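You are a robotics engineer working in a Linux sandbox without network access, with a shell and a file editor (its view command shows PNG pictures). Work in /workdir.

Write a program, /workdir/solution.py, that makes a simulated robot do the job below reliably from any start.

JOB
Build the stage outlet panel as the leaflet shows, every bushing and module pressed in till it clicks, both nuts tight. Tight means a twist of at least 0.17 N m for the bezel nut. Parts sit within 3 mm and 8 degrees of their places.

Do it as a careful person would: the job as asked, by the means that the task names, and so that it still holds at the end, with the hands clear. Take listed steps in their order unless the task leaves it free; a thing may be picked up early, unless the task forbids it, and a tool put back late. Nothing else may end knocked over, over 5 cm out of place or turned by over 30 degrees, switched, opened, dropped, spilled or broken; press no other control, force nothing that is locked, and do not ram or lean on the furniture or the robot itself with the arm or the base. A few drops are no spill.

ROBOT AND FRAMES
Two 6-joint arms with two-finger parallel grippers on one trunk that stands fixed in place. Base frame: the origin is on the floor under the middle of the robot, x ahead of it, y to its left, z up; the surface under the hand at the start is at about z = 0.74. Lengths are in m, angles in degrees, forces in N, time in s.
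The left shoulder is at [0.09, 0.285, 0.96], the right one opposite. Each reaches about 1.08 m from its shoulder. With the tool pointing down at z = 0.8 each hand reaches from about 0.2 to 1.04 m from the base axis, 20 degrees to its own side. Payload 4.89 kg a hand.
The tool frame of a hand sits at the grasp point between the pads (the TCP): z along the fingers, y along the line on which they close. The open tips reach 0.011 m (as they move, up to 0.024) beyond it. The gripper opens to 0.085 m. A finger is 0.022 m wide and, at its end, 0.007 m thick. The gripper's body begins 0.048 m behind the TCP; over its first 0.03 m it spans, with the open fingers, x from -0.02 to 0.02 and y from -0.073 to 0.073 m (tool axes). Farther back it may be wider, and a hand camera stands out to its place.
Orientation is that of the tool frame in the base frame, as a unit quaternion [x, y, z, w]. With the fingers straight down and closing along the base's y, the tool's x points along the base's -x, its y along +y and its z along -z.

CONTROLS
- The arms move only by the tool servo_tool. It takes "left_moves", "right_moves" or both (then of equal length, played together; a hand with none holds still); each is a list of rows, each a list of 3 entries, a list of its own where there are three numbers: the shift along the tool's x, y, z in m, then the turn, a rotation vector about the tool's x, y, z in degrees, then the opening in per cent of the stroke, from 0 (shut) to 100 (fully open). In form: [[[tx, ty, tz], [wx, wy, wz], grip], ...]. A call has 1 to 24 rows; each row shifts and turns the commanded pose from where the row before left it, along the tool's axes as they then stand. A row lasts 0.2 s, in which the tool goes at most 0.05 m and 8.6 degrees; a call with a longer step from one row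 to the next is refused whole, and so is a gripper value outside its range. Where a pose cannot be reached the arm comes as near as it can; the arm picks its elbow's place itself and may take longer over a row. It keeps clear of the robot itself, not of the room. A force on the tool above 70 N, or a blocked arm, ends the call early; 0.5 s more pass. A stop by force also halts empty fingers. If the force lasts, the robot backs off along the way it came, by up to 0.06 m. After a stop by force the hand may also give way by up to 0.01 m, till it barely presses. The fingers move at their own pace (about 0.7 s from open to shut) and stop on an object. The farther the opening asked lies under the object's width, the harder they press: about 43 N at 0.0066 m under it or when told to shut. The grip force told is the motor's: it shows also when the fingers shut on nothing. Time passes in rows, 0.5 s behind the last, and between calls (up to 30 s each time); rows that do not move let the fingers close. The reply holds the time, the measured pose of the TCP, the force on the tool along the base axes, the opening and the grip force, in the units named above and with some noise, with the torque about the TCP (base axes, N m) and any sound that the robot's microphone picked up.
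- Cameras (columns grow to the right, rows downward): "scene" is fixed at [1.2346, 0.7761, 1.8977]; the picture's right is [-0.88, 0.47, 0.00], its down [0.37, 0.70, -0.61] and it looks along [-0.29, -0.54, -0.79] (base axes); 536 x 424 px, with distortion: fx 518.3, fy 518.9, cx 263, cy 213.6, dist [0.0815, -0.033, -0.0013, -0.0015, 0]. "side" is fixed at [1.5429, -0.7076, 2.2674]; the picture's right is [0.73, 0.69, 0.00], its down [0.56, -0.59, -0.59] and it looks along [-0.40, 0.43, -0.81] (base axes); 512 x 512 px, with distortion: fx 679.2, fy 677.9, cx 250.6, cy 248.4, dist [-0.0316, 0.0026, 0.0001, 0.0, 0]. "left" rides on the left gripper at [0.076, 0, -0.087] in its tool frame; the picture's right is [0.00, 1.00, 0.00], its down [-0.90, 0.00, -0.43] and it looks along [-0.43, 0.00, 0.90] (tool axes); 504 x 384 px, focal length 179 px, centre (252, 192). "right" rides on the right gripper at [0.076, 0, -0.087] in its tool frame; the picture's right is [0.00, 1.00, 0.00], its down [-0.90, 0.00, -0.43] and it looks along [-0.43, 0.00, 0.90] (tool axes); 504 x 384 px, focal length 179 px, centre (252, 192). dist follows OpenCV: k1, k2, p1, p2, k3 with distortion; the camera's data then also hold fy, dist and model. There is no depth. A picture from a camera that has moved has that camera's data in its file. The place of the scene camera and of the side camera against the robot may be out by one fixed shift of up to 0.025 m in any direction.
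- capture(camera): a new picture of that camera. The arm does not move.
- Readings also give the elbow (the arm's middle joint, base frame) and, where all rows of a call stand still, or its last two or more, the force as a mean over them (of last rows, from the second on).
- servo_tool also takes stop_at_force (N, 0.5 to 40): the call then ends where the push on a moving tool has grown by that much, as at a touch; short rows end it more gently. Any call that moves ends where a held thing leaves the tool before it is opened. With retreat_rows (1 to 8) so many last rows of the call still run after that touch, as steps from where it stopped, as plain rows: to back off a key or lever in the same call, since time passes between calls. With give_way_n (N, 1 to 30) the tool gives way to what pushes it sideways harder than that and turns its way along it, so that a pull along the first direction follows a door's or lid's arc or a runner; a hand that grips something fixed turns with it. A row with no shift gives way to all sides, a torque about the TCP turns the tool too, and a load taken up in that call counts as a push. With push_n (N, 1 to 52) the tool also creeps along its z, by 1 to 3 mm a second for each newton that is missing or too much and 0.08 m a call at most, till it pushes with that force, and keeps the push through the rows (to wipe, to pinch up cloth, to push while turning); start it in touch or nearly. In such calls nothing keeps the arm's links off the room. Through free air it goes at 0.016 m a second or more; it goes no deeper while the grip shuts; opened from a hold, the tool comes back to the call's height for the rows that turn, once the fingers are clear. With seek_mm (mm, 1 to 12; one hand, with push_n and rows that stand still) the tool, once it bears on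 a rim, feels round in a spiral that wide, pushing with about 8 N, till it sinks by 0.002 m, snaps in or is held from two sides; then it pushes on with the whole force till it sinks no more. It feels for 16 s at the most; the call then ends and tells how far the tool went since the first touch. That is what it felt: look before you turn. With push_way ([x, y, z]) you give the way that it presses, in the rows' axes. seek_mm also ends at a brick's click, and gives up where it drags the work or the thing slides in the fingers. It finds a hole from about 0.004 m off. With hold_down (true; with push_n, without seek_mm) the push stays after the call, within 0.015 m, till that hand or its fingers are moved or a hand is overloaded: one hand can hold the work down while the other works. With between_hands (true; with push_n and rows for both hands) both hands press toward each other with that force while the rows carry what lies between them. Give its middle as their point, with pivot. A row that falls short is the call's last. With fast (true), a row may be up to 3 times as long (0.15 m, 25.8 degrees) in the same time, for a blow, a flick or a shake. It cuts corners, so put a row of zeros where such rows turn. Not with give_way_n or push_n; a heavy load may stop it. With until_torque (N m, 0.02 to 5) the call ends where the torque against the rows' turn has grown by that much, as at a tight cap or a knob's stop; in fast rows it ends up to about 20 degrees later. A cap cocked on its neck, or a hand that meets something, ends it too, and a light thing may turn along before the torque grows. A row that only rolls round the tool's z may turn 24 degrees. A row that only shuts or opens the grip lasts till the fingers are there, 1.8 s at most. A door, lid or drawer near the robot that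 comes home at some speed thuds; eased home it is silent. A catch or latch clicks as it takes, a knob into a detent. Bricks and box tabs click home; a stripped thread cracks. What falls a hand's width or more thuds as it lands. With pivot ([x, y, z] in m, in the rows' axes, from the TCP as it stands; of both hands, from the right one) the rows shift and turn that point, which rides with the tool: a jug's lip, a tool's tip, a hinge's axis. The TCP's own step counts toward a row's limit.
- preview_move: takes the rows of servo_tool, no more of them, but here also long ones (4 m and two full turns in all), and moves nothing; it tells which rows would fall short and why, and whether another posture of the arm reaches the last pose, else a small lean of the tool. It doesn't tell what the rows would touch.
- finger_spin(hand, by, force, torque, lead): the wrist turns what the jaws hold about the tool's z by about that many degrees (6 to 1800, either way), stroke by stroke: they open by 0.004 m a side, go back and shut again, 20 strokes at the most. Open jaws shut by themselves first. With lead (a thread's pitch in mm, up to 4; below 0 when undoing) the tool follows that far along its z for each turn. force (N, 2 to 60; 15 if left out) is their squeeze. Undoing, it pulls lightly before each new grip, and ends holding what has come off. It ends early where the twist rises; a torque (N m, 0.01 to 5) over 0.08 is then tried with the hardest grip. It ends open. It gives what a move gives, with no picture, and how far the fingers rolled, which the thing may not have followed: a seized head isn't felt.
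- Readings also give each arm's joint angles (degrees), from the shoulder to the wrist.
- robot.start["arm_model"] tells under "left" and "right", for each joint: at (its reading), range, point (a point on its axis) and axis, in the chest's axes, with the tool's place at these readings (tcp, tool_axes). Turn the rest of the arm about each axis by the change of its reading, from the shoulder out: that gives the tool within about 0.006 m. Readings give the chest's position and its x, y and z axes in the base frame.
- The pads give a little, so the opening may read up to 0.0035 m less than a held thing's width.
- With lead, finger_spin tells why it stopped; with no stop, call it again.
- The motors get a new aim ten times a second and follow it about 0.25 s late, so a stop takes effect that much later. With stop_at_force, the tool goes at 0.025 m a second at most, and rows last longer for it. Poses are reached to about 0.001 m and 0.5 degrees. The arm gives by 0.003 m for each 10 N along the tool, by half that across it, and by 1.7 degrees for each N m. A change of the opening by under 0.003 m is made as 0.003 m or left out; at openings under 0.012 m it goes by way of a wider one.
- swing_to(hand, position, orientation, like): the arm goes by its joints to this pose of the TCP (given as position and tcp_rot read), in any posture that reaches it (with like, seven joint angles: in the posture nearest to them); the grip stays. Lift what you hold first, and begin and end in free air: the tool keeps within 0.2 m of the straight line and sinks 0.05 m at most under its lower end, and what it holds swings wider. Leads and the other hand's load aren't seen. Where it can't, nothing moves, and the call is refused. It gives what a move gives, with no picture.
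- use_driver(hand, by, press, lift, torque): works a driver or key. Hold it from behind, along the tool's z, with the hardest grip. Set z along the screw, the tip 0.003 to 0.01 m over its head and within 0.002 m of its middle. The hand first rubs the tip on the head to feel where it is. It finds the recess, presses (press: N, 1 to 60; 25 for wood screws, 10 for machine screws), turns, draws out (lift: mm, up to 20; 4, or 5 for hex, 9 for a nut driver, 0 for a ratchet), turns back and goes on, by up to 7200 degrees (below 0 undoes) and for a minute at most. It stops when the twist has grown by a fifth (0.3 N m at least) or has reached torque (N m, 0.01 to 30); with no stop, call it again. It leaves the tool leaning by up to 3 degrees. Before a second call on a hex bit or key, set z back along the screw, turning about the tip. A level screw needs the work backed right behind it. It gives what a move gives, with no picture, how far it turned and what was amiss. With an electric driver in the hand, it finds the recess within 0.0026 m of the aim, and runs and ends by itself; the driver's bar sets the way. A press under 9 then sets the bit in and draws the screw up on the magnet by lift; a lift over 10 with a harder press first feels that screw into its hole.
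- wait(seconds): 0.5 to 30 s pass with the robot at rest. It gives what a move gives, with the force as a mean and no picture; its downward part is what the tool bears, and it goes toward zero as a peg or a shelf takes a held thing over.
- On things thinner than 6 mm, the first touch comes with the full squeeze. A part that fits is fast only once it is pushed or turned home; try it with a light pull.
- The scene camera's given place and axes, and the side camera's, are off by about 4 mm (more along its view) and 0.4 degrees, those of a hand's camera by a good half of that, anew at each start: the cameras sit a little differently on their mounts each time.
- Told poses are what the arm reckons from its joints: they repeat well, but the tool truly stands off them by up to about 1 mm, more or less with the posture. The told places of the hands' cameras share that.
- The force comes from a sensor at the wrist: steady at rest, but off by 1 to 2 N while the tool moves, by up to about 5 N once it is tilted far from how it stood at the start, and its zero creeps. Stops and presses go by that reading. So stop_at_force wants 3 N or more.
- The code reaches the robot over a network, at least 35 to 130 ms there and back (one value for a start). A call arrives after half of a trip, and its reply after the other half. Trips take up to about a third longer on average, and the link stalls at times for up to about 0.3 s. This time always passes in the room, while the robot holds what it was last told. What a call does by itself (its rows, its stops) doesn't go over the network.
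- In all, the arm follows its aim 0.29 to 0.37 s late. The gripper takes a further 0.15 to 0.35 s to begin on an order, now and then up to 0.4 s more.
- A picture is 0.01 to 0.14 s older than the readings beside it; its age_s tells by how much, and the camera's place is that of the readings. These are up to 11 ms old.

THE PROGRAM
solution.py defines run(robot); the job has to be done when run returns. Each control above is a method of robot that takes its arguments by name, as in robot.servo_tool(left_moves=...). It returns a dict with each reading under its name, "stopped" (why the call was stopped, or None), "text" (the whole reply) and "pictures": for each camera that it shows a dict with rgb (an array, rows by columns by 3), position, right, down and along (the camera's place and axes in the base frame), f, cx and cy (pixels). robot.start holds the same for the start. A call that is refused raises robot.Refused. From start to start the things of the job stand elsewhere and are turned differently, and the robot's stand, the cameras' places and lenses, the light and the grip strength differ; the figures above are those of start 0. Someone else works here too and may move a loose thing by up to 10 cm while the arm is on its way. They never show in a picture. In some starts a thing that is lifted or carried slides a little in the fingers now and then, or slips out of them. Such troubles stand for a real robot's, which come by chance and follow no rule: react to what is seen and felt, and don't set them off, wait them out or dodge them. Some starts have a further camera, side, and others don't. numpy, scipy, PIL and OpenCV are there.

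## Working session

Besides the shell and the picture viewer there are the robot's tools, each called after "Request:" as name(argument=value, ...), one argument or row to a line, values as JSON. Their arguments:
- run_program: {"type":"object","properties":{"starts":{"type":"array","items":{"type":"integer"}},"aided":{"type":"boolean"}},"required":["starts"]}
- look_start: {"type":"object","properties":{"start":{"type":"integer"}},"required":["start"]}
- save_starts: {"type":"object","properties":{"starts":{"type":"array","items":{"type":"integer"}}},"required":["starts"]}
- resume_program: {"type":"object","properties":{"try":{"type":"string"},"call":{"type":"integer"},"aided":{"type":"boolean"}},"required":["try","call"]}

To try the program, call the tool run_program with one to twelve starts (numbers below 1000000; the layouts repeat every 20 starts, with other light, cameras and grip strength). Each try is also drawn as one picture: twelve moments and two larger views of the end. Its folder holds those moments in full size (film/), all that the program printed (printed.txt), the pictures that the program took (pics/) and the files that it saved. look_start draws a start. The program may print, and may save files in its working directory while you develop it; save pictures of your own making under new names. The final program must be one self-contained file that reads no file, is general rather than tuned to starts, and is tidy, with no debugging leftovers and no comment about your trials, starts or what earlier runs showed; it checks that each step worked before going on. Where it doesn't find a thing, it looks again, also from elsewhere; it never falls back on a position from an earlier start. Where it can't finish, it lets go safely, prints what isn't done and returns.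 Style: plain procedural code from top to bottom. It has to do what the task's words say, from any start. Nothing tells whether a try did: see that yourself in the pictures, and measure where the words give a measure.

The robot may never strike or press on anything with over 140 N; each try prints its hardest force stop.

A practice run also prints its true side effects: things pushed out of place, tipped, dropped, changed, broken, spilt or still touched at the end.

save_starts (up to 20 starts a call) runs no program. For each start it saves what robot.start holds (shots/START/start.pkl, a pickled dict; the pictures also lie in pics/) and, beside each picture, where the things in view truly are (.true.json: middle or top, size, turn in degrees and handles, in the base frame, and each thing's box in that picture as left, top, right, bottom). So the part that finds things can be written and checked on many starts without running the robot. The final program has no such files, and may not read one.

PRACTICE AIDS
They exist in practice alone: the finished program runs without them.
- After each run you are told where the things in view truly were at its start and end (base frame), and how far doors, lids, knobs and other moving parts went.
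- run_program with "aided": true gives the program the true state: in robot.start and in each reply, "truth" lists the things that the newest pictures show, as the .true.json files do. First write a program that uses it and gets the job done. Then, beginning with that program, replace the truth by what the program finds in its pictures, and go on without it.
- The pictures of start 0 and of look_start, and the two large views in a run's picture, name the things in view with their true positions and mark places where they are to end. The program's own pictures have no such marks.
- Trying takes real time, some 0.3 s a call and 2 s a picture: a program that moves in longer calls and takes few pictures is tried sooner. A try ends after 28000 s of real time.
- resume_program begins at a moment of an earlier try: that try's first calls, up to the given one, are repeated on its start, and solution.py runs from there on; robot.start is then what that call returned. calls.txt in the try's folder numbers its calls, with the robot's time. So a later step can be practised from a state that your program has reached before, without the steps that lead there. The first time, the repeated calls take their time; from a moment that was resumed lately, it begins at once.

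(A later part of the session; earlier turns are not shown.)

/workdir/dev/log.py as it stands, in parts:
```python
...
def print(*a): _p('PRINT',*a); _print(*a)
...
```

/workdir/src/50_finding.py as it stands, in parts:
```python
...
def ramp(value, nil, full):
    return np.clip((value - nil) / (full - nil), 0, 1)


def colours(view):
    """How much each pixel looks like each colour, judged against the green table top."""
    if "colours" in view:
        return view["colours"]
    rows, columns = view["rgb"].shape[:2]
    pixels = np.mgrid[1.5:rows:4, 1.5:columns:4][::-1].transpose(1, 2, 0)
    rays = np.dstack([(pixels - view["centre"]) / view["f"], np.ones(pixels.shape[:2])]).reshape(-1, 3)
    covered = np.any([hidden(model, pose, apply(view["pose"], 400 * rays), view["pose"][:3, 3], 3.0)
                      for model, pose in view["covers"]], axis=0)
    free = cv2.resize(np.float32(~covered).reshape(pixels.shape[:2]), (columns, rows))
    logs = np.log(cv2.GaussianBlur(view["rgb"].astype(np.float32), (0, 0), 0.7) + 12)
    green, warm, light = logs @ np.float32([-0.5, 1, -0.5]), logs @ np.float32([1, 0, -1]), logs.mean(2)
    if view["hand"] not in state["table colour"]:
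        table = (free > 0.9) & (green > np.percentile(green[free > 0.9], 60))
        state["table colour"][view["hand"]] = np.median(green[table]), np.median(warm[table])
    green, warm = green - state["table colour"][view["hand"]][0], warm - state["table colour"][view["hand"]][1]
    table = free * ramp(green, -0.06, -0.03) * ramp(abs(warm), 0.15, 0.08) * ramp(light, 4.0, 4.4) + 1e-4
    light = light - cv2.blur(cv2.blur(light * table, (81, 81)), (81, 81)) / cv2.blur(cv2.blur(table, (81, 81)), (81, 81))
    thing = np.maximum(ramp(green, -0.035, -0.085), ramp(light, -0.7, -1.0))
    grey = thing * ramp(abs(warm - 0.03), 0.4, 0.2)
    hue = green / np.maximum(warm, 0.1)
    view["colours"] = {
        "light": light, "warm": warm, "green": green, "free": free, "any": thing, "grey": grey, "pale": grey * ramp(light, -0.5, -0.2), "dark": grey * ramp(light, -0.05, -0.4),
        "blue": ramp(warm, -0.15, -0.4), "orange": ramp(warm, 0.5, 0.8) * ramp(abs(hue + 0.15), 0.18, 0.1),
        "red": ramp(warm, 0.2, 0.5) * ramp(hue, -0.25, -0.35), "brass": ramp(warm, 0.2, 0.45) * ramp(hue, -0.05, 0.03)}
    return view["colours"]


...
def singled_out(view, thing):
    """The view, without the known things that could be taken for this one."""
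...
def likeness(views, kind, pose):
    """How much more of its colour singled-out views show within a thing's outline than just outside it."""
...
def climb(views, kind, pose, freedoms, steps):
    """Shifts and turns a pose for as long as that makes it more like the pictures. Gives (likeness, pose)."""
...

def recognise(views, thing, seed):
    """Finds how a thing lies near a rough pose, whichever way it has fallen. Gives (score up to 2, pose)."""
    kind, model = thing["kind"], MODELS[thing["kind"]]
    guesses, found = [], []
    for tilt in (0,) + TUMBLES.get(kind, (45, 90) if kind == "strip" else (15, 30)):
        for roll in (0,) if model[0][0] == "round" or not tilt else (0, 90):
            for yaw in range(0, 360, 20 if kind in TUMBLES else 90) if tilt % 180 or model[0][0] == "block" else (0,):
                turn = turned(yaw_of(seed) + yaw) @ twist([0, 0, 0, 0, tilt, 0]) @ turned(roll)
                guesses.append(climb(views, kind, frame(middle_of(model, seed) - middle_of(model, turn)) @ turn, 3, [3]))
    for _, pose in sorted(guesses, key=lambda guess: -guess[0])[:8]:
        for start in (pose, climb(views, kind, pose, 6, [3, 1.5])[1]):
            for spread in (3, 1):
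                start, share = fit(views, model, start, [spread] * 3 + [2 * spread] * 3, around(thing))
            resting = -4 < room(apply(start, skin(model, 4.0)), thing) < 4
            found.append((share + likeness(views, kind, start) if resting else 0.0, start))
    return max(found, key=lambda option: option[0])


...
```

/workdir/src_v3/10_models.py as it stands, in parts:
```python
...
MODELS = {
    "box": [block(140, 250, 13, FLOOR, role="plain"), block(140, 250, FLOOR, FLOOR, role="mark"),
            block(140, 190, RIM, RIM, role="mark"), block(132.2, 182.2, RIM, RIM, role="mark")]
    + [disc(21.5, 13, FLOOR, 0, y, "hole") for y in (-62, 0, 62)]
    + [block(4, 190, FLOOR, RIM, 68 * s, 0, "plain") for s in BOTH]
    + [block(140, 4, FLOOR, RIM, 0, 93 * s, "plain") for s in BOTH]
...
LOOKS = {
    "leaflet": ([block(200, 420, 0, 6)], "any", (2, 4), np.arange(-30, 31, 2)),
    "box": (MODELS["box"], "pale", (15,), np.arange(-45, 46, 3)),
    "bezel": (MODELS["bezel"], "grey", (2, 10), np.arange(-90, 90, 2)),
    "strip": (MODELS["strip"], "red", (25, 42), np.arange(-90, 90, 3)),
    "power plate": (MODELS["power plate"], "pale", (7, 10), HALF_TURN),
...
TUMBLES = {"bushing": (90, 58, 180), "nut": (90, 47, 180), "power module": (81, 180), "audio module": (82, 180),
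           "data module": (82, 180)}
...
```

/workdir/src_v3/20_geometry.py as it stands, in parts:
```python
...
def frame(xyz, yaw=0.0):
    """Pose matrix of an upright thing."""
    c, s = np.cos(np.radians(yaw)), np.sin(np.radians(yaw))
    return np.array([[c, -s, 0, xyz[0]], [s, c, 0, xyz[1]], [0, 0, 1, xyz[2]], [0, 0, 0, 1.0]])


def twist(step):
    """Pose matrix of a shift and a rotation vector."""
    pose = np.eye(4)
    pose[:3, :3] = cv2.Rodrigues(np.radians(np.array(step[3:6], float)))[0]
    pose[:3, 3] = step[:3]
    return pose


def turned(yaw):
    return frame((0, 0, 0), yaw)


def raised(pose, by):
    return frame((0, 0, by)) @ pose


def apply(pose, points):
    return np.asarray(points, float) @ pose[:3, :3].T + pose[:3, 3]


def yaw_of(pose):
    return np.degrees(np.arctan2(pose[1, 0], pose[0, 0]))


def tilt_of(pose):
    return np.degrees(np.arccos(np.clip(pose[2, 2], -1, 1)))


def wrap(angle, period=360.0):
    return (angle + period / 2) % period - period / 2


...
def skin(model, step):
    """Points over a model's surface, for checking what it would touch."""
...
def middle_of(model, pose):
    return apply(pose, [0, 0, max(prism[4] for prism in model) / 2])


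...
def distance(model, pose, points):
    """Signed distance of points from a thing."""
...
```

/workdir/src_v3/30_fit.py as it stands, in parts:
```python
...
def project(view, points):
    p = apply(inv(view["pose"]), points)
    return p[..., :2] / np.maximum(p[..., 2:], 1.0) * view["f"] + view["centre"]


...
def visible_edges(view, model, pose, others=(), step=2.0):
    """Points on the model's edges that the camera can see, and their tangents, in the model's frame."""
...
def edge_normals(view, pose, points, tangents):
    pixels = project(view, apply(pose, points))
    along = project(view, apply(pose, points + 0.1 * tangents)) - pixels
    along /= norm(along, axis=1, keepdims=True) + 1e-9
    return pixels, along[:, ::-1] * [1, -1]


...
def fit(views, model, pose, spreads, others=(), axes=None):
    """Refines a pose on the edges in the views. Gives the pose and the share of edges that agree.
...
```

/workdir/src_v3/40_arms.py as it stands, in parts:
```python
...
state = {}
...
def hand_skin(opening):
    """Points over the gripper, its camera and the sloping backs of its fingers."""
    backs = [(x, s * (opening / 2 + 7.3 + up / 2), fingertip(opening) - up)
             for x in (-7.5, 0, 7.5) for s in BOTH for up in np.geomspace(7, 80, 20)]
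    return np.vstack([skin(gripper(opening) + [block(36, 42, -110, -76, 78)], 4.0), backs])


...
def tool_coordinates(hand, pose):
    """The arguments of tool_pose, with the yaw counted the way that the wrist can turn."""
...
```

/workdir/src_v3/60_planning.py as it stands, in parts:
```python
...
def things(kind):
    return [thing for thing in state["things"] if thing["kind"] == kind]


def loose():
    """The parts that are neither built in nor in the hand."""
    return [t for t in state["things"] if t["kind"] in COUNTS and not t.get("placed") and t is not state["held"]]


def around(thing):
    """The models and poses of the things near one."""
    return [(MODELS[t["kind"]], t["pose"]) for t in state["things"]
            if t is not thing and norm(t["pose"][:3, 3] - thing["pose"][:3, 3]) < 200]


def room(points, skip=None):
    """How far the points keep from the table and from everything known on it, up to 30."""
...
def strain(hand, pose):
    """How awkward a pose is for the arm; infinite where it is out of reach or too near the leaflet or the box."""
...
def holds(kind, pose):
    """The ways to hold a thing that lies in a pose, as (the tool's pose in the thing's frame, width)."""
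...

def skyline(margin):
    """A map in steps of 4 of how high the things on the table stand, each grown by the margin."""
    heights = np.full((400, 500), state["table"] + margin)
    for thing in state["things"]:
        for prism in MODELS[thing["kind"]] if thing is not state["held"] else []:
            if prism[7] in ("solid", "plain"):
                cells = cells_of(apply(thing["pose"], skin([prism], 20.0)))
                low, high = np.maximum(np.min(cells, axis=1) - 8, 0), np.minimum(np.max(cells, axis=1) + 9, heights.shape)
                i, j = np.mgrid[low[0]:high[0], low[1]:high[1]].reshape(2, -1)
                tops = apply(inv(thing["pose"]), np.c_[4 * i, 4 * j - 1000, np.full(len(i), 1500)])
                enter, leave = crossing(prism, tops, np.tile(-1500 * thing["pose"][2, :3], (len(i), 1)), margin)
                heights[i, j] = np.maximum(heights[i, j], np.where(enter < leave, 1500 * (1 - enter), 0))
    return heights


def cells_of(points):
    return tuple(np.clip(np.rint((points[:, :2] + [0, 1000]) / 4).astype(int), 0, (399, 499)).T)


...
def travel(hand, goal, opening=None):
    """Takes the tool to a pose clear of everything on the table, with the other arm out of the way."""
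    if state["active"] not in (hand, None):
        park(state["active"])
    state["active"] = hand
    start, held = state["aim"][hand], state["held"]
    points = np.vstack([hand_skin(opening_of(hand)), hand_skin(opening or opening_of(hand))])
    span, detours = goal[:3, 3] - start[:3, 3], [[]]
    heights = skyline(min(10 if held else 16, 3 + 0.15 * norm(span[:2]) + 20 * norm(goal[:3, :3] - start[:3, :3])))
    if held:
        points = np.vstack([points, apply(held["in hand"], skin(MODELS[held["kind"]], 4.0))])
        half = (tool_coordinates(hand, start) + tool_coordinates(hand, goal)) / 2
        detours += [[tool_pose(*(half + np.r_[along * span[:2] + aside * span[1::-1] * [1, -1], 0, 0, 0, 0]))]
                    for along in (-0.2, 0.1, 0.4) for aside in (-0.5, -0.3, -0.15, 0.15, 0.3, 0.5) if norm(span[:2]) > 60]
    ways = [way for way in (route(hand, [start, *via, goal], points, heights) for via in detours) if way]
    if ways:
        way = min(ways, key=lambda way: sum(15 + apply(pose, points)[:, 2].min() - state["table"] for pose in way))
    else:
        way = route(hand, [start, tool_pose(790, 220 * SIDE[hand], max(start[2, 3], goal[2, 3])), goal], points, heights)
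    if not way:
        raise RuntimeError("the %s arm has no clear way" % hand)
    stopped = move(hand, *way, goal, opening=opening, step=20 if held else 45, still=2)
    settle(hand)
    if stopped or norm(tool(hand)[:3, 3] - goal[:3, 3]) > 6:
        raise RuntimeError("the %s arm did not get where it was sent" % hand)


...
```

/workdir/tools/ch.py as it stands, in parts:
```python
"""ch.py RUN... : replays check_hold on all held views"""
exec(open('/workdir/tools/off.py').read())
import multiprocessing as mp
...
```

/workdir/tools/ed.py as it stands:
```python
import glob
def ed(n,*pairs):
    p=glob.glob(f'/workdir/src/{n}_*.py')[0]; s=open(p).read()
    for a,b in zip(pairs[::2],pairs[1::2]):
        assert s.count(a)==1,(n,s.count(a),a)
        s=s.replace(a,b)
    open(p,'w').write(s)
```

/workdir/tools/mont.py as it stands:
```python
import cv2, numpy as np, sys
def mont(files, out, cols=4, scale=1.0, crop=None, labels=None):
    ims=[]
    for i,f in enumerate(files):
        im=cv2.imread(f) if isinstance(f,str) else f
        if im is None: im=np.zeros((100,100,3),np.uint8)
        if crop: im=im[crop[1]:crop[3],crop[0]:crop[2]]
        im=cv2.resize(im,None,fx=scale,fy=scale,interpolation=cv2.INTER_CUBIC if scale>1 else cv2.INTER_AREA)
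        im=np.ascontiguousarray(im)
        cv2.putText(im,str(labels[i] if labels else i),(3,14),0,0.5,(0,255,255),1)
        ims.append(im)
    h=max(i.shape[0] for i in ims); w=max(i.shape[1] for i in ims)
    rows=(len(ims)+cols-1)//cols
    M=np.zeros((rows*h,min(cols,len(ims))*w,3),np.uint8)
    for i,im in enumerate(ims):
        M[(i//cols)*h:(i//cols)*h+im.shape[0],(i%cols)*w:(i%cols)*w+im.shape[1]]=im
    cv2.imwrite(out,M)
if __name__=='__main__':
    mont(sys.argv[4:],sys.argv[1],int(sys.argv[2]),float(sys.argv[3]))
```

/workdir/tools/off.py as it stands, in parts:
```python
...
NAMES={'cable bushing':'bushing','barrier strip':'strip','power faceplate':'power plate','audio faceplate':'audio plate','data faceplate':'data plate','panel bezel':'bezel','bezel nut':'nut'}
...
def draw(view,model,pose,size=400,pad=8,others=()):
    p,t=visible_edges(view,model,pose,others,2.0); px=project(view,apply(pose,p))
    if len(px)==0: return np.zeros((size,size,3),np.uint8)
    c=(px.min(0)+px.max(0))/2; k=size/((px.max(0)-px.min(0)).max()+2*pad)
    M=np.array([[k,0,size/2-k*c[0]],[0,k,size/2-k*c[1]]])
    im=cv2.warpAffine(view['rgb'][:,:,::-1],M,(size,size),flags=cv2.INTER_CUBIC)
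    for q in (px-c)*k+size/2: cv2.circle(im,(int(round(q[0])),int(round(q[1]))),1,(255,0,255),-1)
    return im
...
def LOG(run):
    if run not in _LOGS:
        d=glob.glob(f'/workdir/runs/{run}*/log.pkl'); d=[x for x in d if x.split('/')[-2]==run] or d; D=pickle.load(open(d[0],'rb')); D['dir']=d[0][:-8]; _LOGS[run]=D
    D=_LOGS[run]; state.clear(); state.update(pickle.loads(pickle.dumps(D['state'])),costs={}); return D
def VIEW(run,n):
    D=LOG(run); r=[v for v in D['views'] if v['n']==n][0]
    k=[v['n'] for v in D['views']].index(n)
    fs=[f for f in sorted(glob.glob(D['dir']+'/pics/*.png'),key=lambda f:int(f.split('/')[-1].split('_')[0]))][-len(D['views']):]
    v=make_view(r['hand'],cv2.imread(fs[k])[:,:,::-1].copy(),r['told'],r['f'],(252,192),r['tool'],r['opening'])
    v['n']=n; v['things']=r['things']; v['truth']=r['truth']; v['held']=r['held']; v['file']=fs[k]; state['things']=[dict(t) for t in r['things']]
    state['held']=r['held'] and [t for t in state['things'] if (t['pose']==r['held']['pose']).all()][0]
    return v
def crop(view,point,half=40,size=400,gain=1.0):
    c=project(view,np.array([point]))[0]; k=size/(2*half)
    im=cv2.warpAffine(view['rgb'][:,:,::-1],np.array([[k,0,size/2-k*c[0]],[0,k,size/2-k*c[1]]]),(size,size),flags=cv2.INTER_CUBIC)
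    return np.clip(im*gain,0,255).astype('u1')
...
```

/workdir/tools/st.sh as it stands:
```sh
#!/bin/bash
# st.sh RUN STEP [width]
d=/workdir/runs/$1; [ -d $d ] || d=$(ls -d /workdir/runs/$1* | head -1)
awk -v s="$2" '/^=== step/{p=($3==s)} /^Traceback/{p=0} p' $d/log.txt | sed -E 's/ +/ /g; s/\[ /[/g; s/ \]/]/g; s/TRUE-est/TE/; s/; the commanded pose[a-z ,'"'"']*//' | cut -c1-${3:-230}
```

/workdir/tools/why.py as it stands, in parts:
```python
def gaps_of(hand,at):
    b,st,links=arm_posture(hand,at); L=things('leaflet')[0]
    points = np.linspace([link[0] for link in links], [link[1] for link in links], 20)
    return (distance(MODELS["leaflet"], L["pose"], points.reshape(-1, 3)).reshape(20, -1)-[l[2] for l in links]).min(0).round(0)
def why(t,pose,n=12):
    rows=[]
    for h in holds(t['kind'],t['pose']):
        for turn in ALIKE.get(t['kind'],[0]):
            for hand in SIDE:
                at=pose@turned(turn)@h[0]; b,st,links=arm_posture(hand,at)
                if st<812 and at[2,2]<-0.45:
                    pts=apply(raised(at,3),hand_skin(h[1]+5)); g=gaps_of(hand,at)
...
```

View /workdir/v/a.png

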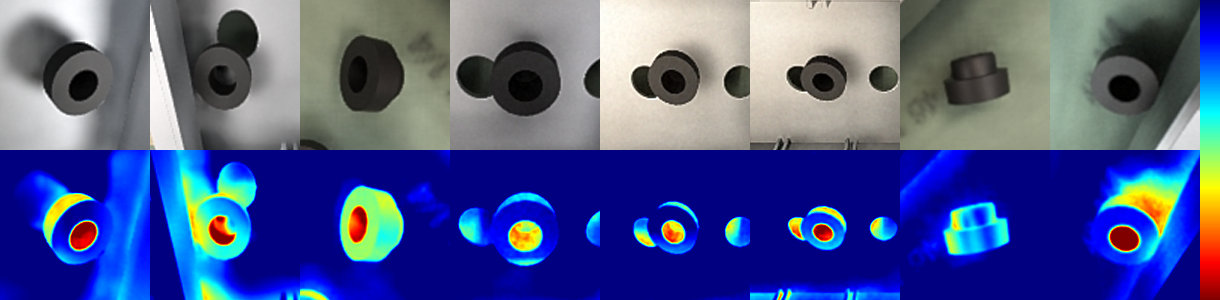

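```bash
cd /workdir && python3 - <<'E'
exec(open('tools/ed.py').read())
ed(50,'''        "light": light, "warm": warm, "green": green, "free": free, "any": thing,''','''        "free": free, "any": thing,''',
'''def recognise(views, thing, seed):
    """Finds how a thing lies near a rough pose, whichever way it has fallen. Gives (score up to 2, pose)."""
    kind, model = thing["kind"], MODELS[thing["kind"]]
    guesses, found = [], []
    for tilt in (0,) + TUMBLES.get(kind, (45, 90) if kind == "strip" else (15, 30)):
        for roll in (0,) if model[0][0] == "round" or not tilt else (0, 90):
            for yaw in range(0, 360, 20 if kind in TUMBLES else 90) if tilt % 180 or model[0][0] == "block" else (0,):
                turn = turned(yaw_of(seed) + yaw) @ twist([0, 0, 0, 0, tilt, 0]) @ turned(roll)
                guesses.append(climb(views, kind, frame(middle_of(model, seed) - middle_of(model, turn)) @ turn, 3, [3]))
    for _, pose in sorted(guesses, key=lambda guess: -guess[0])[:8]:
        for start in (pose, climb(views, kind, pose, 6, [3, 1.5])[1]):
            for spread in (3, 1):
                start, share = fit(views, model, start, [spread] * 3 + [2 * spread] * 3, around(thing))
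            resting = -4 < room(apply(start, skin(model, 4.0)), thing) < 4
            found.append((share + likeness(views, kind, start) if resting else 0.0, start))
    return max(found, key=lambda option: option[0])
''','''def edge_maps(view):
    """For twelve directions, how near each pixel is to a crisp edge that faces that way."""
    logs = np.log(cv2.GaussianBlur(view["rgb"].astype(np.float32), (0, 0), 0.8) + 30)
    slopes = cv2.Scharr(logs, -1, 1, 0) / 32 + 1j * cv2.Scharr(logs, -1, 0, 1) / 32
    slope = np.sqrt((slopes ** 2).mean(2))
    crests = cv2.Canny(np.int16(3000 * slope.real), np.int16(3000 * slope.imag), 30, 30, L2gradient=True) > 0
    strength, cone, maps = crests * ramp(abs(slope), 0.005, 0.05), -norm(np.mgrid[-3:4, -3:4], axis=0) / 4, []
    for angle in range(0, 180, 15):
        facing = ramp(abs(wrap(np.angle(slope, deg=True) - angle, 180)), 30, 12)
        near = grey_dilation(np.float32(strength * facing), structure=cone)
        maps.append(near - cv2.blur(near, (25, 25)) / 2)
    return np.array(maps)


def small_guesses(views, kind, middle, reach):
    """The poses of a small thing, over all ways of lying near the middle, whose edges the views bear out best."""
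    model, steps = MODELS[kind], np.arange(-reach, reach + 1, 1.5)
    places = np.array(list(product(steps, steps, range(-6, 30, 3)))) + [*middle[:2], 0]
    places[:, 2] += skyline(0)[cells_of(places)]
    middle, windows, found = np.r_[middle[:2], np.median(places[:, 2])], [], []
    for view in views:
        if "edges" not in view:
            view["edges"] = np.concatenate([edge_maps(view), [view["colours"][LOOKS[kind][1]]]])
        maps = np.pad(0.3 + colours(view)["free"] * (view["edges"] - 0.3), ((0, 0), (60, 60), (60, 60)))
        pixels = np.clip(np.rint(project(view, places)).astype(int), 0, np.array(view["rgb"].shape[1::-1]) - 1)
        slid = np.lib.stride_tricks.sliding_window_view(maps, np.ptp(pixels, axis=0)[::-1] + 1, axis=(1, 2))
        windows.append(({**view, "covers": []}, slid, pixels.min(0) + 60, tuple((pixels - pixels.min(0)).T[::-1])))
    for tilt, roll in product((0, 20, 38, 112, 135, 158) + TUMBLES[kind], (0, 90) if kind == "data module" else (0,)):
        count = 24 if model[0][0] == "block" else 1 + int(24 * np.sin(np.radians(tilt)))
        for yaw in np.arange(count) * 360 / count:
            turn, scores = turned(yaw) @ twist([0, 0, 0, 0, tilt, 0]) @ turned(roll), 0
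            pose = frame(middle - middle_of(model, turn)) @ turn
            for view, slid, corner, pixels in windows:
                points, tangents = visible_edges(view, [p for p in model if p[7] != "mark"], pose, step=3.0)
                if len(points):
                    spots, normals = edge_normals(view, pose, points, tangents)
                    angles = np.rint(np.degrees(np.arctan2(normals[:, 1], normals[:, 0])) / 15).astype(int) % 12
                    core = project(view, apply(pose, skin(model[:1], 12.0) * [0.75, 0.75, 1]))
                    for weight, layers, at in ((1, angles, spots), (0.3, 12, core)):
                        at = np.clip(np.rint(at - project(view, middle)).astype(int), -60, 60) + corner
                        scores = scores + weight * slid[layers, at[:, 1], at[:, 0]].mean(0)[pixels]
            found.append((np.max(scores), frame(places[np.argmax(scores)] - middle) @ pose))
    return [pose for _, pose in sorted(found, key=lambda option: -option[0])]


def large_guesses(views, kind, seed):
    """The poses of a strip, plate or bezel near a rough one whose outlines the views bear out best."""
    model, found = MODELS[kind], []
    for tilt, yaw, roll in product((0, 45, 90) if kind == "strip" else (0, 15, 30), range(0, 360, 90), (0, 90)):
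        if tilt or not roll:
            turn = turned(yaw_of(seed) + yaw) @ twist([0, 0, 0, 0, tilt, 0]) @ turned(roll)
            found.append(climb(views, kind, frame(middle_of(model, seed) - middle_of(model, turn)) @ turn, 3, [3]))
    poses = [pose for _, pose in sorted(found, key=lambda option: -option[0])[:8]]
    return poses + [climb(views, kind, pose, 6, [3, 1.5])[1] for pose in poses]


def recognise(views, thing, seed):
    """Finds how a thing lies near a rough pose, whichever way it has fallen. Gives (score up to 2, pose)."""
    kind, model, found = thing["kind"], MODELS[thing["kind"]], []
    if kind in TUMBLES:
        seed = small_guesses(views, kind, middle_of(model, seed), 33)[0]
        guesses = small_guesses(views, kind, middle_of(model, seed), 12)[:10]
    else:
        guesses = large_guesses(views, kind, seed)
    for pose in guesses:
        for spread in (3, 1):
            pose, share = fit(views, model, pose, [spread] * 3 + [2 * spread] * 3, around(thing))
        rests = -4 < room(apply(pose, skin(model, 4.0)), thing) < 4
        found.append((share + likeness(views, kind, pose) if rests else 0.0, pose, share, likeness(views, kind, pose)))
    state["dbg"] = found
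    return max(found, key=lambda option: option[0])[:2]
''')
E
cat > tools/rec.py <<'E'
"""rec.py RUN... : replay recognise on small things"""
exec(open('/workdir/tools/off.py').read())
INV={v:k for k,v in NAMES.items()}; ims=[]
for run in sys.argv[2:]:
    D=LOG(run); seen=[]
    for ns,i,seed,T0,s in D.get('recog',[]):
        if None in ns or not ns: continue
        vs=[VIEW(run,n) for n in ns]; t=state['things'][i]; k=t['kind']; m=MODELS[k]
        if (k in TUMBLES)!=(sys.argv[1][0]=='s'): continue
        c=middle_of(m,seed)
        ts=[x for v in vs for x in v['truth'] or [] if x['name']==INV.get(k,k) and norm(np.array(x['centre'][:2])*1000-c[:2])<30
            and all(norm(middle_of(m,o['pose'])-np.array(x['centre'])*1000)>6 for o in things(k) if o is not t)]
        if not ts and s<1.2: continue
        ct=np.array(ts[0]['centre'])*1000 if ts else middle_of(m,T0)
        if sum(norm(ct-p)<3 for p in seen)>=1 or len(seen)>=8: continue
        seen.append(ct); t0=time.time()
        sv=[singled_out(v,t) for v in vs]; sc,T=recognise(sv,t,seed)
        f=state.get('dbg'); j=int(np.argmax([x[0] for x in f])); j2=int(np.argmax([x[2] for x in f]))
        print(len(ims),run[2:],ns[0],k[:7],ct.round(),'tilt',ts[0]['tilt'] if ts else '?',f'got {tilt_of(T):.0f} err {norm(middle_of(m,T)-ct):.1f} rank {j} share {f[j][2]:.2f} like {f[j][3]:.2f} | first {tilt_of(f[0][1]):.0f} {f[0][2]:.2f} | best {tilt_of(f[j2][1]):.0f} {f[j2][2]:.2f} {time.time()-t0:.0f}s',flush=True)
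        im=draw(vs[0],m,T,130); cv2.putText(im,str(len(ims)),(2,12),0,0.4,(0,0,255),1); ims.append(im)
while len(ims)%10: ims.append(ims[0]*0)
cv2.imwrite(f'/workdir/v/{sys.argv[1]}.png',np.vstack([np.hstack(ims[i:i+10]) for i in range(0,len(ims),10)]))
E
python3 tools/rec.py s1 020_start12 020_start13 021_start0 > /tmp/o1 2>&1 & python3 tools/rec.py s2 020_start15 020_start16 021_start19 021_start18 > /tmp/o2 2>&1; wait; cat /tmp/o1 /tmp/o2 | tr -s ' '
```

```text
0 0_start12 69 bushing [854. 48. 765.] tilt 0 got 0 err 0.9 rank 3 share 0.98 like 0.36 | first 1 0.97 | best 0 0.98 7s
1 0_start12 271 bushing [881. -69. 765.] tilt 0 got 1 err 0.8 rank 2 share 0.96 like 0.39 | first 1 0.95 | best 1 0.96 5s
2 0_start12 1144 bushing [836. -2. 765.] tilt 180 got 179 err 0.9 rank 9 share 0.86 like 0.72 | first 53 0.63 | best 179 0.86 4s
3 0_start13 68 bushing [746. 23. 753.] tilt 55 got 55 err 1.0 rank 4 share 0.86 like 0.85 | first 55 0.86 | best 55 0.86 6s
4 0_start13 118 bushing [757. -98. 749.] tilt ? got 180 err 0.0 rank 0 share 0.90 like 0.81 | first 180 0.90 | best 178 0.90 5s
5 1_start0 91 bushing [762. -51. 755.] tilt 90 got 89 err 1.0 rank 0 share 0.75 like 0.82 | first 89 0.75 | best 89 0.75 5s
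6 1_start0 150 bushing [745. -51. 754.] tilt 90 got 91 err 1.5 rank 1 share 0.82 like 0.81 | first 91 0.82 | best 91 0.82 5s
7 1_start0 362 audio m [902. 210. 756.] tilt 180 got 180 err 1.5 rank 0 share 0.77 like 0.73 | first 180 0.77 | best 180 0.77 4s
8 1_start0 463 audio m [864. 208. 751.] tilt 81 got 82 err 1.6 rank 0 share 0.87 like 0.71 | first 82 0.87 | best 82 0.87 4s
0 0_start15 67 bushing [859. 22. 765.] tilt 0 got 0 err 0.7 rank 6 share 0.95 like 0.54 | first 147 0.45 | best 0 0.95 6s
1 0_start15 117 bushing [837. -14. 765.] tilt 180 got 177 err 0.7 rank 5 share 0.84 like 0.75 | first 179 0.82 | best 177 0.84 6s
2 0_start15 208 bushing [744. 47. 755.] tilt 90 got 90 err 0.7 rank 1 share 0.90 like 0.87 | first 90 0.90 | best 90 0.90 6s
3 0_start16 67 bushing [857. 21. 765.] tilt 0 got 0 err 0.7 rank 9 share 0.96 like 0.49 | first 147 0.50 | best 0 0.96 5s
4 0_start16 782 bushing [745. -46. 749.] tilt 0 got 0 err 1.1 rank 8 share 0.94 like 0.72 | first 148 0.43 | best 0 0.94 6s
5 0_start16 830 bushing [736. -38. 749.] tilt 0 got 0 err 1.3 rank 6 share 0.95 like 0.72 | first 149 0.42 | best 0 0.95 6s
6 0_start16 932 bushing [760. 123. 755.] tilt 90 got 90 err 0.6 rank 0 share 0.97 like 0.56 | first 90 0.97 | best 90 0.97 6s
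7 0_start16 1224 bushing [711. 324. 749.] tilt 0 got 159 err 7.6 rank 3 share 0.47 like 0.71 | first 158 0.42 | best 180 0.58 5s
8 1_start19 477 nut [ 859. -142. 749.] tilt ? got 178 err 0.0 rank 0 share 0.93 like 0.91 | first 178 0.93 | best 178 0.93 4s
9 1_start19 498 nut [ 925. -393. 746.] tilt ? got 1 err 0.0 rank 7 share 0.92 like 0.92 | first 179 0.86 | best 1 0.92 2s
10 1_start19 557 nut [ 805. -287. 751.] tilt ? got 92 err 0.0 rank 0 share 0.73 like 0.89 | first 92 0.73 | best 87 0.74 2s
11 1_start18 104 bushing [780. 1. 749.] tilt 0 got 1 err 1.7 rank 4 share 0.87 like 0.61 | first 156 0.33 | best 1 0.87 3s
```

```bash
cd /workdir && cat > /tmp/a.py <<'E'
exec(open('/workdir/tools/off.py').read())
run='020_start16'; D=LOG(run); rows=[]
for n0 in (782,1224):
    ns,i,seed,T0,s=[r for r in D['recog'] if r[0][0]==n0][0]
    vs=[VIEW(run,n) for n in ns]; t=state['things'][i]; m=MODELS['bushing']; sv=[singled_out(v,t) for v in vs]
    g=small_guesses(sv,'bushing',middle_of(m,seed),33); c=middle_of(m,g[0]); print(c,[round(tilt_of(x)) for x in g[:20]])
    row=[]
    for v in sv:
        row+= [draw(v,m,g[0],200), draw({**v,'rgb':np.uint8(np.clip(v['edges'][[0,4,8]].transpose(1,2,0),0,1)*255)},m,g[0],200)]
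    rows.append(np.hstack(row))
cv2.imwrite('v/a.png',np.vstack(rows))
E
python3 /tmp/a.py
```

```text
[745.96 -45.66 752.45] [0, 20, 20, 20, 20, 20, 20, 20, 20, 20, 38, 180, 38, 58, 158, 38, 38, 38, 38, 38]
[711.02 325.36 752.45] [20, 20, 20, 20, 20, 158, 180, 0, 20, 20, 20, 158, 158, 158, 20, 158, 158, 38, 158, 135]
```

```bash
cd /workdir && python3 - <<'E'
exec(open('tools/ed.py').read())
ed(60,'def skyline(margin):','def skyline(margin, skip):','if thing is not state["held"] else []:','if thing is not skip else []:',
'20 * norm(goal[:3, :3] - start[:3, :3])))','20 * norm(goal[:3, :3] - start[:3, :3])), held)')
ed(50,'def small_guesses(views, kind, middle, reach):','def small_guesses(views, thing, middle, reach):',
'    model, steps = MODELS[kind], np.arange(-reach, reach + 1, 1.5)','    kind, model, steps = thing["kind"], MODELS[thing["kind"]], np.arange(-reach, reach + 1, 1.5)',
'skyline(0)[','skyline(0, thing)[','small_guesses(views, kind, middle_of(model, seed), 33)','small_guesses(views, thing, middle_of(model, seed), 33)',
'small_guesses(views, kind, middle_of(model, seed), 12)','small_guesses(views, thing, middle_of(model, seed), 12)')
E
python3 tools/rec.py s1 020_start12 020_start13 021_start0 018_start3 > /tmp/o1 2>&1 & python3 tools/rec.py s2 020_start15 020_start16 021_start19 021_start18 > /tmp/o2 2>&1; wait; cat /tmp/o1 /tmp/o2 | tr -s ' ' | cut -d' ' -f3-
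```

```text
69 bushing [854. 48. 765.] tilt 0 got 0 err 0.9 rank 7 share 0.97 like 0.36 | first 1 0.97 | best 1 0.97 3s
271 bushing [881. -69. 765.] tilt 0 got 1 err 0.8 rank 2 share 0.96 like 0.39 | first 1 0.95 | best 1 0.96 3s
1144 bushing [836. -2. 765.] tilt 180 got 179 err 0.8 rank 0 share 0.87 like 0.72 | first 179 0.87 | best 179 0.87 2s
68 bushing [746. 23. 753.] tilt 55 got 55 err 1.0 rank 2 share 0.86 like 0.85 | first 55 0.86 | best 55 0.86 3s
118 bushing [757. -98. 749.] tilt ? got 180 err 0.0 rank 0 share 0.90 like 0.81 | first 180 0.90 | best 178 0.90 3s
91 bushing [762. -51. 755.] tilt 90 got 89 err 1.0 rank 1 share 0.75 like 0.82 | first 89 0.75 | best 89 0.75 3s
150 bushing [745. -51. 754.] tilt 90 got 91 err 1.5 rank 4 share 0.82 like 0.81 | first 91 0.82 | best 91 0.82 3s
362 audio m [902. 210. 756.] tilt 180 got 180 err 1.5 rank 0 share 0.77 like 0.73 | first 180 0.77 | best 180 0.77 2s
463 audio m [864. 208. 751.] tilt 81 got 82 err 1.6 rank 0 share 0.87 like 0.71 | first 82 0.87 | best 82 0.87 2s
257 audio m [830. 242. 756.] tilt 0 got 1 err 1.0 rank 7 share 0.94 like 0.68 | first 1 0.92 | best 1 0.94 2s
491 nut [ 808. -199. 746.] tilt ? got 1 err 0.0 rank 5 share 0.96 like 0.94 | first 1 0.96 | best 1 0.96 2s
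539 nut [ 765. -223. 746.] tilt ? got 0 err 0.0 rank 3 share 0.96 like 0.93 | first 0 0.95 | best 0 0.96 2s
67 bushing [859. 22. 765.] tilt 0 got 0 err 0.7 rank 3 share 0.96 like 0.54 | first 0 0.95 | best 0 0.96 3s
117 bushing [837. -14. 765.] tilt 180 got 179 err 0.7 rank 4 share 0.83 like 0.75 | first 179 0.82 | best 179 0.83 3s
208 bushing [744. 47. 755.] tilt 90 got 90 err 0.7 rank 3 share 0.90 like 0.87 | first 90 0.90 | best 90 0.90 3s
67 bushing [857. 21. 765.] tilt 0 got 0 err 0.7 rank 3 share 0.96 like 0.49 | first 0 0.96 | best 0 0.96 3s
782 bushing [745. -46. 749.] tilt 0 got 0 err 1.1 rank 9 share 0.95 like 0.72 | first 0 0.94 | best 0 0.95 3s
830 bushing [736. -38. 749.] tilt 0 got 0 err 1.3 rank 4 share 0.95 like 0.72 | first 0 0.95 | best 0 0.95 3s
932 bushing [760. 123. 755.] tilt 90 got 90 err 0.6 rank 0 share 0.96 like 0.56 | first 90 0.96 | best 90 0.96 3s
1224 bushing [711. 324. 749.] tilt 0 got 0 err 0.6 rank 9 share 0.97 like 0.76 | first 0 0.96 | best 0 0.97 3s
477 nut [ 859. -142. 749.] tilt ? got 178 err 0.0 rank 0 share 0.93 like 0.91 | first 178 0.93 | best 178 0.93 2s
498 nut [ 925. -393. 746.] tilt ? got 1 err 0.0 rank 0 share 0.92 like 0.92 | first 1 0.92 | best 1 0.92 2s
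557 nut [ 805. -287. 751.] tilt ? got 92 err 0.0 rank 0 share 0.73 like 0.89 | first 92 0.73 | best 88 0.75 2s
104 bushing [780. 1. 749.] tilt 0 got 1 err 1.7 rank 4 share 0.87 like 0.61 | first 0 0.84 | best 1 0.87 3s
```

```bash
cd /workdir && cat > /tmp/a.py <<'E'
exec(open('/workdir/tools/off.py').read()); exec(open('/workdir/tools/why.py').read())
D=LOG('021_start18')
t=[t for t in loose() if t['kind']=='bushing'][0]; t['pose']=frame((781,1.1,740)); B=things('box')[0]
for h in holds('bushing',t['pose'])[:7]:
    at=t['pose']@h[0]; pts=apply(raised(at,3),hand_skin(35)); d=distance(MODELS['box'],B['pose'],pts)
    print(tool_coordinates('left',at).round(),room(pts,t),pts[d.argmin()],strain('left',at))
E
python3 /tmp/a.py; tools/st.sh 020_start13 4 200 | grep -vE " travel |fit/" | sed -E 's/T\[[^]]*\]//' | sed -n '7,30p'
```

```text
[781.   1. 773.   0.   0.   0.] -0.5915723477460233 [795.62  50.1  790.77] 1.063855332434355
[782.   1. 774.   0.  -8.   0.] -0.3479132978200141 [798.76 -47.9  789.93] 1.2343163407060551
[780.   1. 774.   0.   8.   0.] -0.7220955975151355 [797.05 -22.07 794.53] 1.4753930534727653
[784.   1. 775.  -0. -15.   0.] -1.4017488458210892 [796.45  26.1  783.26] 3.712794748580997
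[778.   1. 775.  -0.  15.   0.] -0.1578775312009384 [795.21  26.1  758.63] 2.344185485923653
[786.   1. 775.   0. -23.   0.] -1.912961015587257 [797.18 -23.9  782.69] inf
[776.   1. 775.   0.  23.   0.] -0.4650225235183143 [795.52  26.1  761.41] inf
 #413 t794.1 move r [869.2 -38.1 858.8 19.9 11.9 3.4] e[-0. -0.5 0.4] F[0.2 0.9 0.1]  op 2.7/44.5 TE [0.5 0.3 1.4] yaw 20.0 tilt 3
DROP strip [867.1 -4.2 808.7] y9.8 t1.8
PRINT Trying again: the strip slipped out of the fingers.
 #415 t797.5 free_hand r [865.8 -4.1 877.9 10.1 13.4 1.9] e[0.2 -0.9 0.9] F[0. 1.3 -0.6]  op 12.1/0.0 
SEARCH strip from [867.1 -4.2 808.7] y9.8 t1.8 at n415
RECOG strip [428, 430, 432] seed [853.1 -0.2 721.4] y48.0 t0.0 -> [880.5 -20.2 756.6] y-130.5 t89.7 score 1.87 (3.9s) TE [0.5 0.4 0.3] yaw 50.0 tilt 90
PLAN strip at [880.5 -20.2 756.6] y49.5 t89.7 cost 11.0 right last True (3.6s) w39.5 [888.6 19.4 780.9 49.4 20.2 24.1] [888.6 19.4 780.9 49.4 20.2 24.1]
 #437 t857.9 pick r [889. 18.5 790.5 49.2 19.6 24.7] e[0.5 -0.4 -0.1] F[0.5 1.9 1.3]  op 44.5/0.0 
 #438 t859.4 pick r [889. 18.6 780.8 49.2 19.6 24.7] e[0.6 -0.4 -0.] F[0.5 2.1 0.9]  op 44.5/0.0 
 #439 t861.9 pick r [888.9 18.6 780.9 49.5 19.8 24.2] e[0.5 -0.4 0.1] F[0.9 2.2 0.6]  op 38.6/48.9 
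 #440 t863.5 pick r [888.9 18.7 790.5 49.5 19.8 24.2] e[0.5 -0.3 -0.3] F[0.2 2. 0.3]  op 38.6/49.4 TE [0.2 1.1 0.8] yaw 49.0 tilt 90
 #445 t875.4 hand_over l [777.3 84.4 943.1 4.8 16.8 -44.] e[-0.6 0.2 0.4] F[-0.7 0.4 0.2]  op 16.4/0.0 TE [68.3 -62. -60.] yaw -1.0 tilt 44
 #447 t879.2 hand_over l [778.1 35.3 893.8 4.5 17.1 -43.9] e[0.4 -0.1 1.2] F[-1.4 0.6 0.2]  op 16.4/0.2 TE [67.4 -13. -10.4] yaw -1.0 tilt 44
 #448 t881.0 hand_over l [778.2 35.6 893.5 4.4 17. -44.] e[0.5 0.2 0.9] F[-0.6 1.1 0.3]  op 2.7/44.3 TE [67.4 -13.4 -9.1] yaw -1.0 tilt 44
 #449 t882.5 hand_over r [839.8 -3.6 890.1 -12.8 34. 40.7] e[-0.1 -0.5 0.1] F[1.9 3. 0.5]  op 48.4/0.1 TE [-67.9 1.9 -2.5] yaw -1.0 tilt 45
 #451 t889.7 hand_over r [700.7 -450.8 1059.6 0.2 0.2 0.] e[0.7 -0.8 -0.4] F[-0.2 1.3 0.1]  op 48.4/0.0 TE [216.7 175.3 -259.3] yaw 90.0 tilt 0
 #454 t897.4 side_view r [895. -103.9 919.6 -0.4 5.1 50.2] e[-0. -0.4 -0.8] F[0.6 1.8 1.7]  op 40.6/0.0 TE [-49.2 107.2 -72.7] yaw 0.0 tilt 1
 #456 t900.8 side_view r [699.8 -450.4 1060. -0. 0.1 0.1] e[-0.2 -0.4 0.] F[-0.4 0.8 0.7]  op 40.6/0.0 TE [217.7 174.9 -259.6] yaw 90.0 tilt 0
 #457 t902.8 carry_to l [837.9 30.8 847.4 -0.3 15.4 -0.] e[-0. -0. 0.9] F[0.7 -0.1 0.9]  op 2.7/44.9 TE [0.7 0.5 0.] yaw 0.0 tilt 0
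 #458 t904.8 carry_to l [838.3 30.8 841. -0.3 15.4 -0.] e[0.4 -0. 0.5] F[0.1 0.1 1.3]  op 2.7/44.6 TE [0.3 0.5 -0.6] yaw 0.0 tilt 0
 #459 t908.3 carry_to l [838.3 30.8 805.4 -0.3 15.3 -0.] e[0.4 -0. 1.9] F[0.2 0.4 2.2]  op 2.7/44.0 TE [1.4 0.5 0.1] yaw 0.0 tilt 0
 #461 t912.1 side_view r [893.8 -103.4 869.2 -0.3 5.2 49.9] e[-0.8 0. -0.9] F[0.1 1.8 1.7]  op 40.6/0.0 TE [-49.1 108.2 -71.8] yaw 0.0 tilt 0
 #463 t915.8 side_view r [700.2 -450.1 1059.7 0.2 0. -0.1] e[0.2 -0.1 -0.3] F[0.2 0.9 -0.1]  op 40.6/0.1 TE [217.2 175.3 -259.3] yaw 90.0 tilt 0
 #464 t917.7 release l [837.7 31. 804.4 -0.3 15.6 0.1] e[-0.2 0.2 0.9] F[0.2 0.2 1.1]  op 12.9/0.1 
```

```bash
cd /workdir && grep -h -B5 "fingers missed the strip" runs/020_start1*/log.txt | grep -E "pick|PRINT" | sed -E 's/ +/ /g; s/T\[[^]]*\]//' | cut -c1-170 | head -20;  grep -h -B9 "fingers missed the strip" runs/020_start1*/log.txt | grep -E "fit/locate" | sed -E 's/ +/ /g' | awk 'NR%3==0' | head
```

```text
 #520 t1035.6 pick r [ 728. -112. 787.3 -42.5 4. 5.5] e[-0.2 0. 0.2] F[-0.1 1.2 0.7]  op 49.9/0.0 
 #521 t1037.8 pick r [ 729.5 -110.2 765. -42.5 4. 5.5] e[-0.5 -0.1 0.1] F[-1.1 0.1 1.4]  op 49.9/0.1 
 #522 t1039.6 pick r [ 730.6 -109.4 770.1 -42.5 4.1 5.3] e[0.6 0.7 5.2] F[0. 1.9 9.3]  op 28.5/6.4 
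 #523 t1042.1 pick r [ 730.6 -109.4 771.1 -42.5 4. 5.3] e[0.6 0.7 6.2] F[-0.2 1.3 0.1]  op 49.5/0.0 
PRINT Trying again: the fingers missed the strip.
 #461 t963.8 pick r [881. 10.7 790.7 48.7 18.5 15.2] e[ 0.2 -0.1 0.1] F[-0.2 -0.2 0.4]  op 49.3/0.1 
 #462 t965.3 pick r [881.4 9.8 781.8 48.7 18.4 15.3] e[ 0.2 -0.6 1.1] F[-0.3 0.2 2.4]  op 49.3/0.1 
 #463 t967.0 pick r [881.1 9.9 783.9 48.7 18.7 15.2] e[-0.1 -0.5 3.2] F[-2.5 1.7 6.4]  op 29.0/4.1 
 #464 t969.0 pick r [880.7 10. 783.3 48.7 18.6 15.1] e[-0.5 -0.4 2.6] F[-0.5 0. 0. ]  op 49.7/0.0 
PRINT Trying again: the fingers missed the strip.
 #486 t1023.9 pick r [893.7 14.1 790.9 44.5 18. 14.1] e[0.6 0. 0.5] F[-0.5 0.2 0.2]  op 44.1/0.0 
 #487 t1025.4 pick r [893.7 14.1 781.9 44.5 17.9 14.2] e[0.3 0.3 1.9] F[-1. 0.1 3.5]  op 44.1/0.9 
 #488 t1027.3 pick r [893.5 14.5 783.9 44.5 18.4 14.4] e[0.1 0.7 3.9] F[-0.9 2.8 5.9]  op 30.8/1.6 
 #489 t1029.2 pick r [893.4 14.6 784.1 44.6 18.4 14.3] e[-0. 0.8 4.1] F[-0.6 -0.3 -0.3]  op 44.4/0.0 
PRINT Trying again: the fingers missed the strip.
 fit/locate strip [517, 519] [ 750.6 -150.9 740.8] y-42.4 t67.2 d[-0.8 0. 0.1 0.9 0.1 -0. ] q0.91 TRUE-est [ 1.1 0.5 -0.4] yaw -42.0 tilt 110
 fit/locate strip [458, 460] [841.9 -5.9 755.4] y47.8 t86.3 d[ 0.1 -0.3 0.2 -0.7 -0.1 -0. ] q0.83 TRUE-est [0.5 1.2 0.3] yaw 48.0 tilt 90
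 fit/locate strip [483, 485] [852.6 0.2 755.4] y44.0 t87.4 d[-0.5 -0.6 -0.1 -1.5 0. 0. ] q0.82 TRUE-est [-7.3 -6.1 0.7] yaw 44.0 tilt 90
```

```bash
cd /workdir && sed -i 's/-c\[:2\])<30/-c[:2])<(30 if k in TUMBLES else 50)/' tools/rec.py; python3 tools/rec.py l1 020_start12 020_start13 021_start9 > /tmp/o1 2>&1 & python3 tools/rec.py l2 020_start15 020_start16 021_start17 > /tmp/o2 2>&1; wait; cat /tmp/o1 /tmp/o2 | tr -s ' '; python3 -c "
import cv2,numpy as np
cv2.imwrite('/workdir/v/a.png',np.vstack([cv2.imread('/workdir/v/l1.png'),cv2.imread('/workdir/v/l2.png')]))"
```

```text
0 0_start12 1436 strip [ 897. -275. 765.] tilt 8 got 13 err 17.3 rank 10 share 0.40 like 0.30 | first 43 0.20 | best 83 0.42 2s
1 0_start12 2115 data pl [964. 169. 754.] tilt 6 got 6 err 0.8 rank 14 share 0.82 like 0.81 | first 6 0.82 | best 6 0.82 6s
2 0_start12 2138 data pl [876. 147. 781.] tilt 29 got 29 err 56.4 rank 0 share 0.19 like 0.34 | first 29 0.19 | best 30 0.26 7s
3 0_start12 2204 audio p [905. 221. 754.] tilt 4 got 5 err 1.1 rank 15 share 0.87 like 0.52 | first 5 0.87 | best 5 0.87 9s
4 0_start12 2248 power p [961. 126. 759.] tilt 7 got 7 err 0.8 rank 1 share 0.85 like 0.79 | first 7 0.84 | best 7 0.85 8s
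5 0_start13 428 strip [866. -7. 757.] tilt 90 got 90 err 0.7 rank 0 share 0.95 like 0.92 | first 90 0.95 | best 47 0.95 2s
6 0_start13 487 strip [ 909. -219. 754.] tilt 66 got 65 err 1.1 rank 9 share 0.81 like 0.81 | first 93 0.57 | best 65 0.81 2s
7 0_start13 511 strip [ 764. -137. 748.] tilt 110 got 71 err 0.9 rank 8 share 0.93 like 0.94 | first 72 0.92 | best 71 0.93 3s
8 0_start13 752 data pl [875. 200. 751.] tilt 0 got 0 err 0.9 rank 5 share 0.85 like 0.85 | first 0 0.84 | best 0 0.85 6s
9 0_start13 793 audio p [894. 167. 758.] tilt 6 got 7 err 1.5 rank 11 share 0.86 like 0.57 | first 7 0.85 | best 7 0.86 9s
10 0_start13 835 power p [885. 294. 751.] tilt 0 got 0 err 0.9 rank 5 share 0.83 like 0.85 | first 0 0.83 | best 0 0.83 7s
11 1_start9 443 bezel [ 728. -331. 745.] tilt 0 got 0 err 0.7 rank 0 share 0.95 like 0.90 | first 0 0.95 | best 0 0.95 9s
0 0_start15 433 strip [857. -18. 757.] tilt 90 got 90 err 16.0 rank 9 share 0.63 like 0.70 | first 90 0.00 | best 47 0.94 2s
1 0_start15 502 strip [860. -21. 757.] tilt 90 got 90 err 0.8 rank 9 share 0.94 like 0.87 | first 90 0.93 | best 90 0.94 2s
2 0_start15 781 data pl [902. 183. 752.] tilt 179 got 1 err 5.8 rank 0 share 0.59 like 0.77 | first 1 0.59 | best 1 0.59 7s
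3 0_start16 1301 strip [878. -28. 779.] tilt 85 got 83 err 1.5 rank 1 share 0.80 like 0.90 | first 97 0.80 | best 83 0.80 2s
4 0_start16 1362 strip [ 879. -172. 741.] tilt 90 got 88 err 1.2 rank 5 share 0.94 like 0.93 | first 92 0.93 | best 88 0.94 3s
5 0_start16 1550 bezel [ 750. -359. 745.] tilt 0 got 0 err 1.1 rank 13 share 0.92 like 0.89 | first 0 0.92 | best 0 0.92 10s
6 0_start16 1621 data pl [917. 181. 751.] tilt 0 got 0 err 1.1 rank 5 share 0.84 like 0.86 | first 0 0.84 | best 0 0.84 7s
7 0_start16 1663 audio p [876. 260. 760.] tilt 19 got 20 err 0.3 rank 0 share 0.90 like 0.59 | first 20 0.90 | best 20 0.90 7s
8 1_start17 220 audio p [932. 370. 751.] tilt 0 got 0 err 0.2 rank 1 share 0.77 like 0.77 | first 0 0.77 | best 0 0.77 7s
```

```bash
cd /workdir && cat > /tmp/a.py <<'E'
exec(open('/workdir/tools/off.py').read())
rows=[]
for run,n0 in (('020_start12',1436),('020_start15',433),('020_start12',2138)):
    D=LOG(run); ns,i,seed,T0,s=[r for r in D['recog'] if r[0] and r[0][0]==n0][0]
    vs=[VIEW(run,n) for n in ns]; t=state['things'][i]; m=MODELS[t['kind']]; row=[]; c=LOOKS[t['kind']][1]
    for v in vs:
        s=singled_out(v,t); P=middle_of(m,seed)
        row+= [crop(v,P,120,200), crop({**v,'rgb':np.uint8(np.dstack([colours(v)[c],s['colours'][c],0.5*(1-s['told apart'])])*255)},P,120,200)]
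    rows.append(np.hstack(row)); print(seed[:3,3],yaw_of(seed))
cv2.imwrite('v/a.png',np.vstack(rows))
E
python3 /tmp/a.py
```

```text
[ 886.   -270.    739.35] 75.0
[846.66 -10.66 721.75] 45.0
[897.79 177.   739.35] -82.0
```

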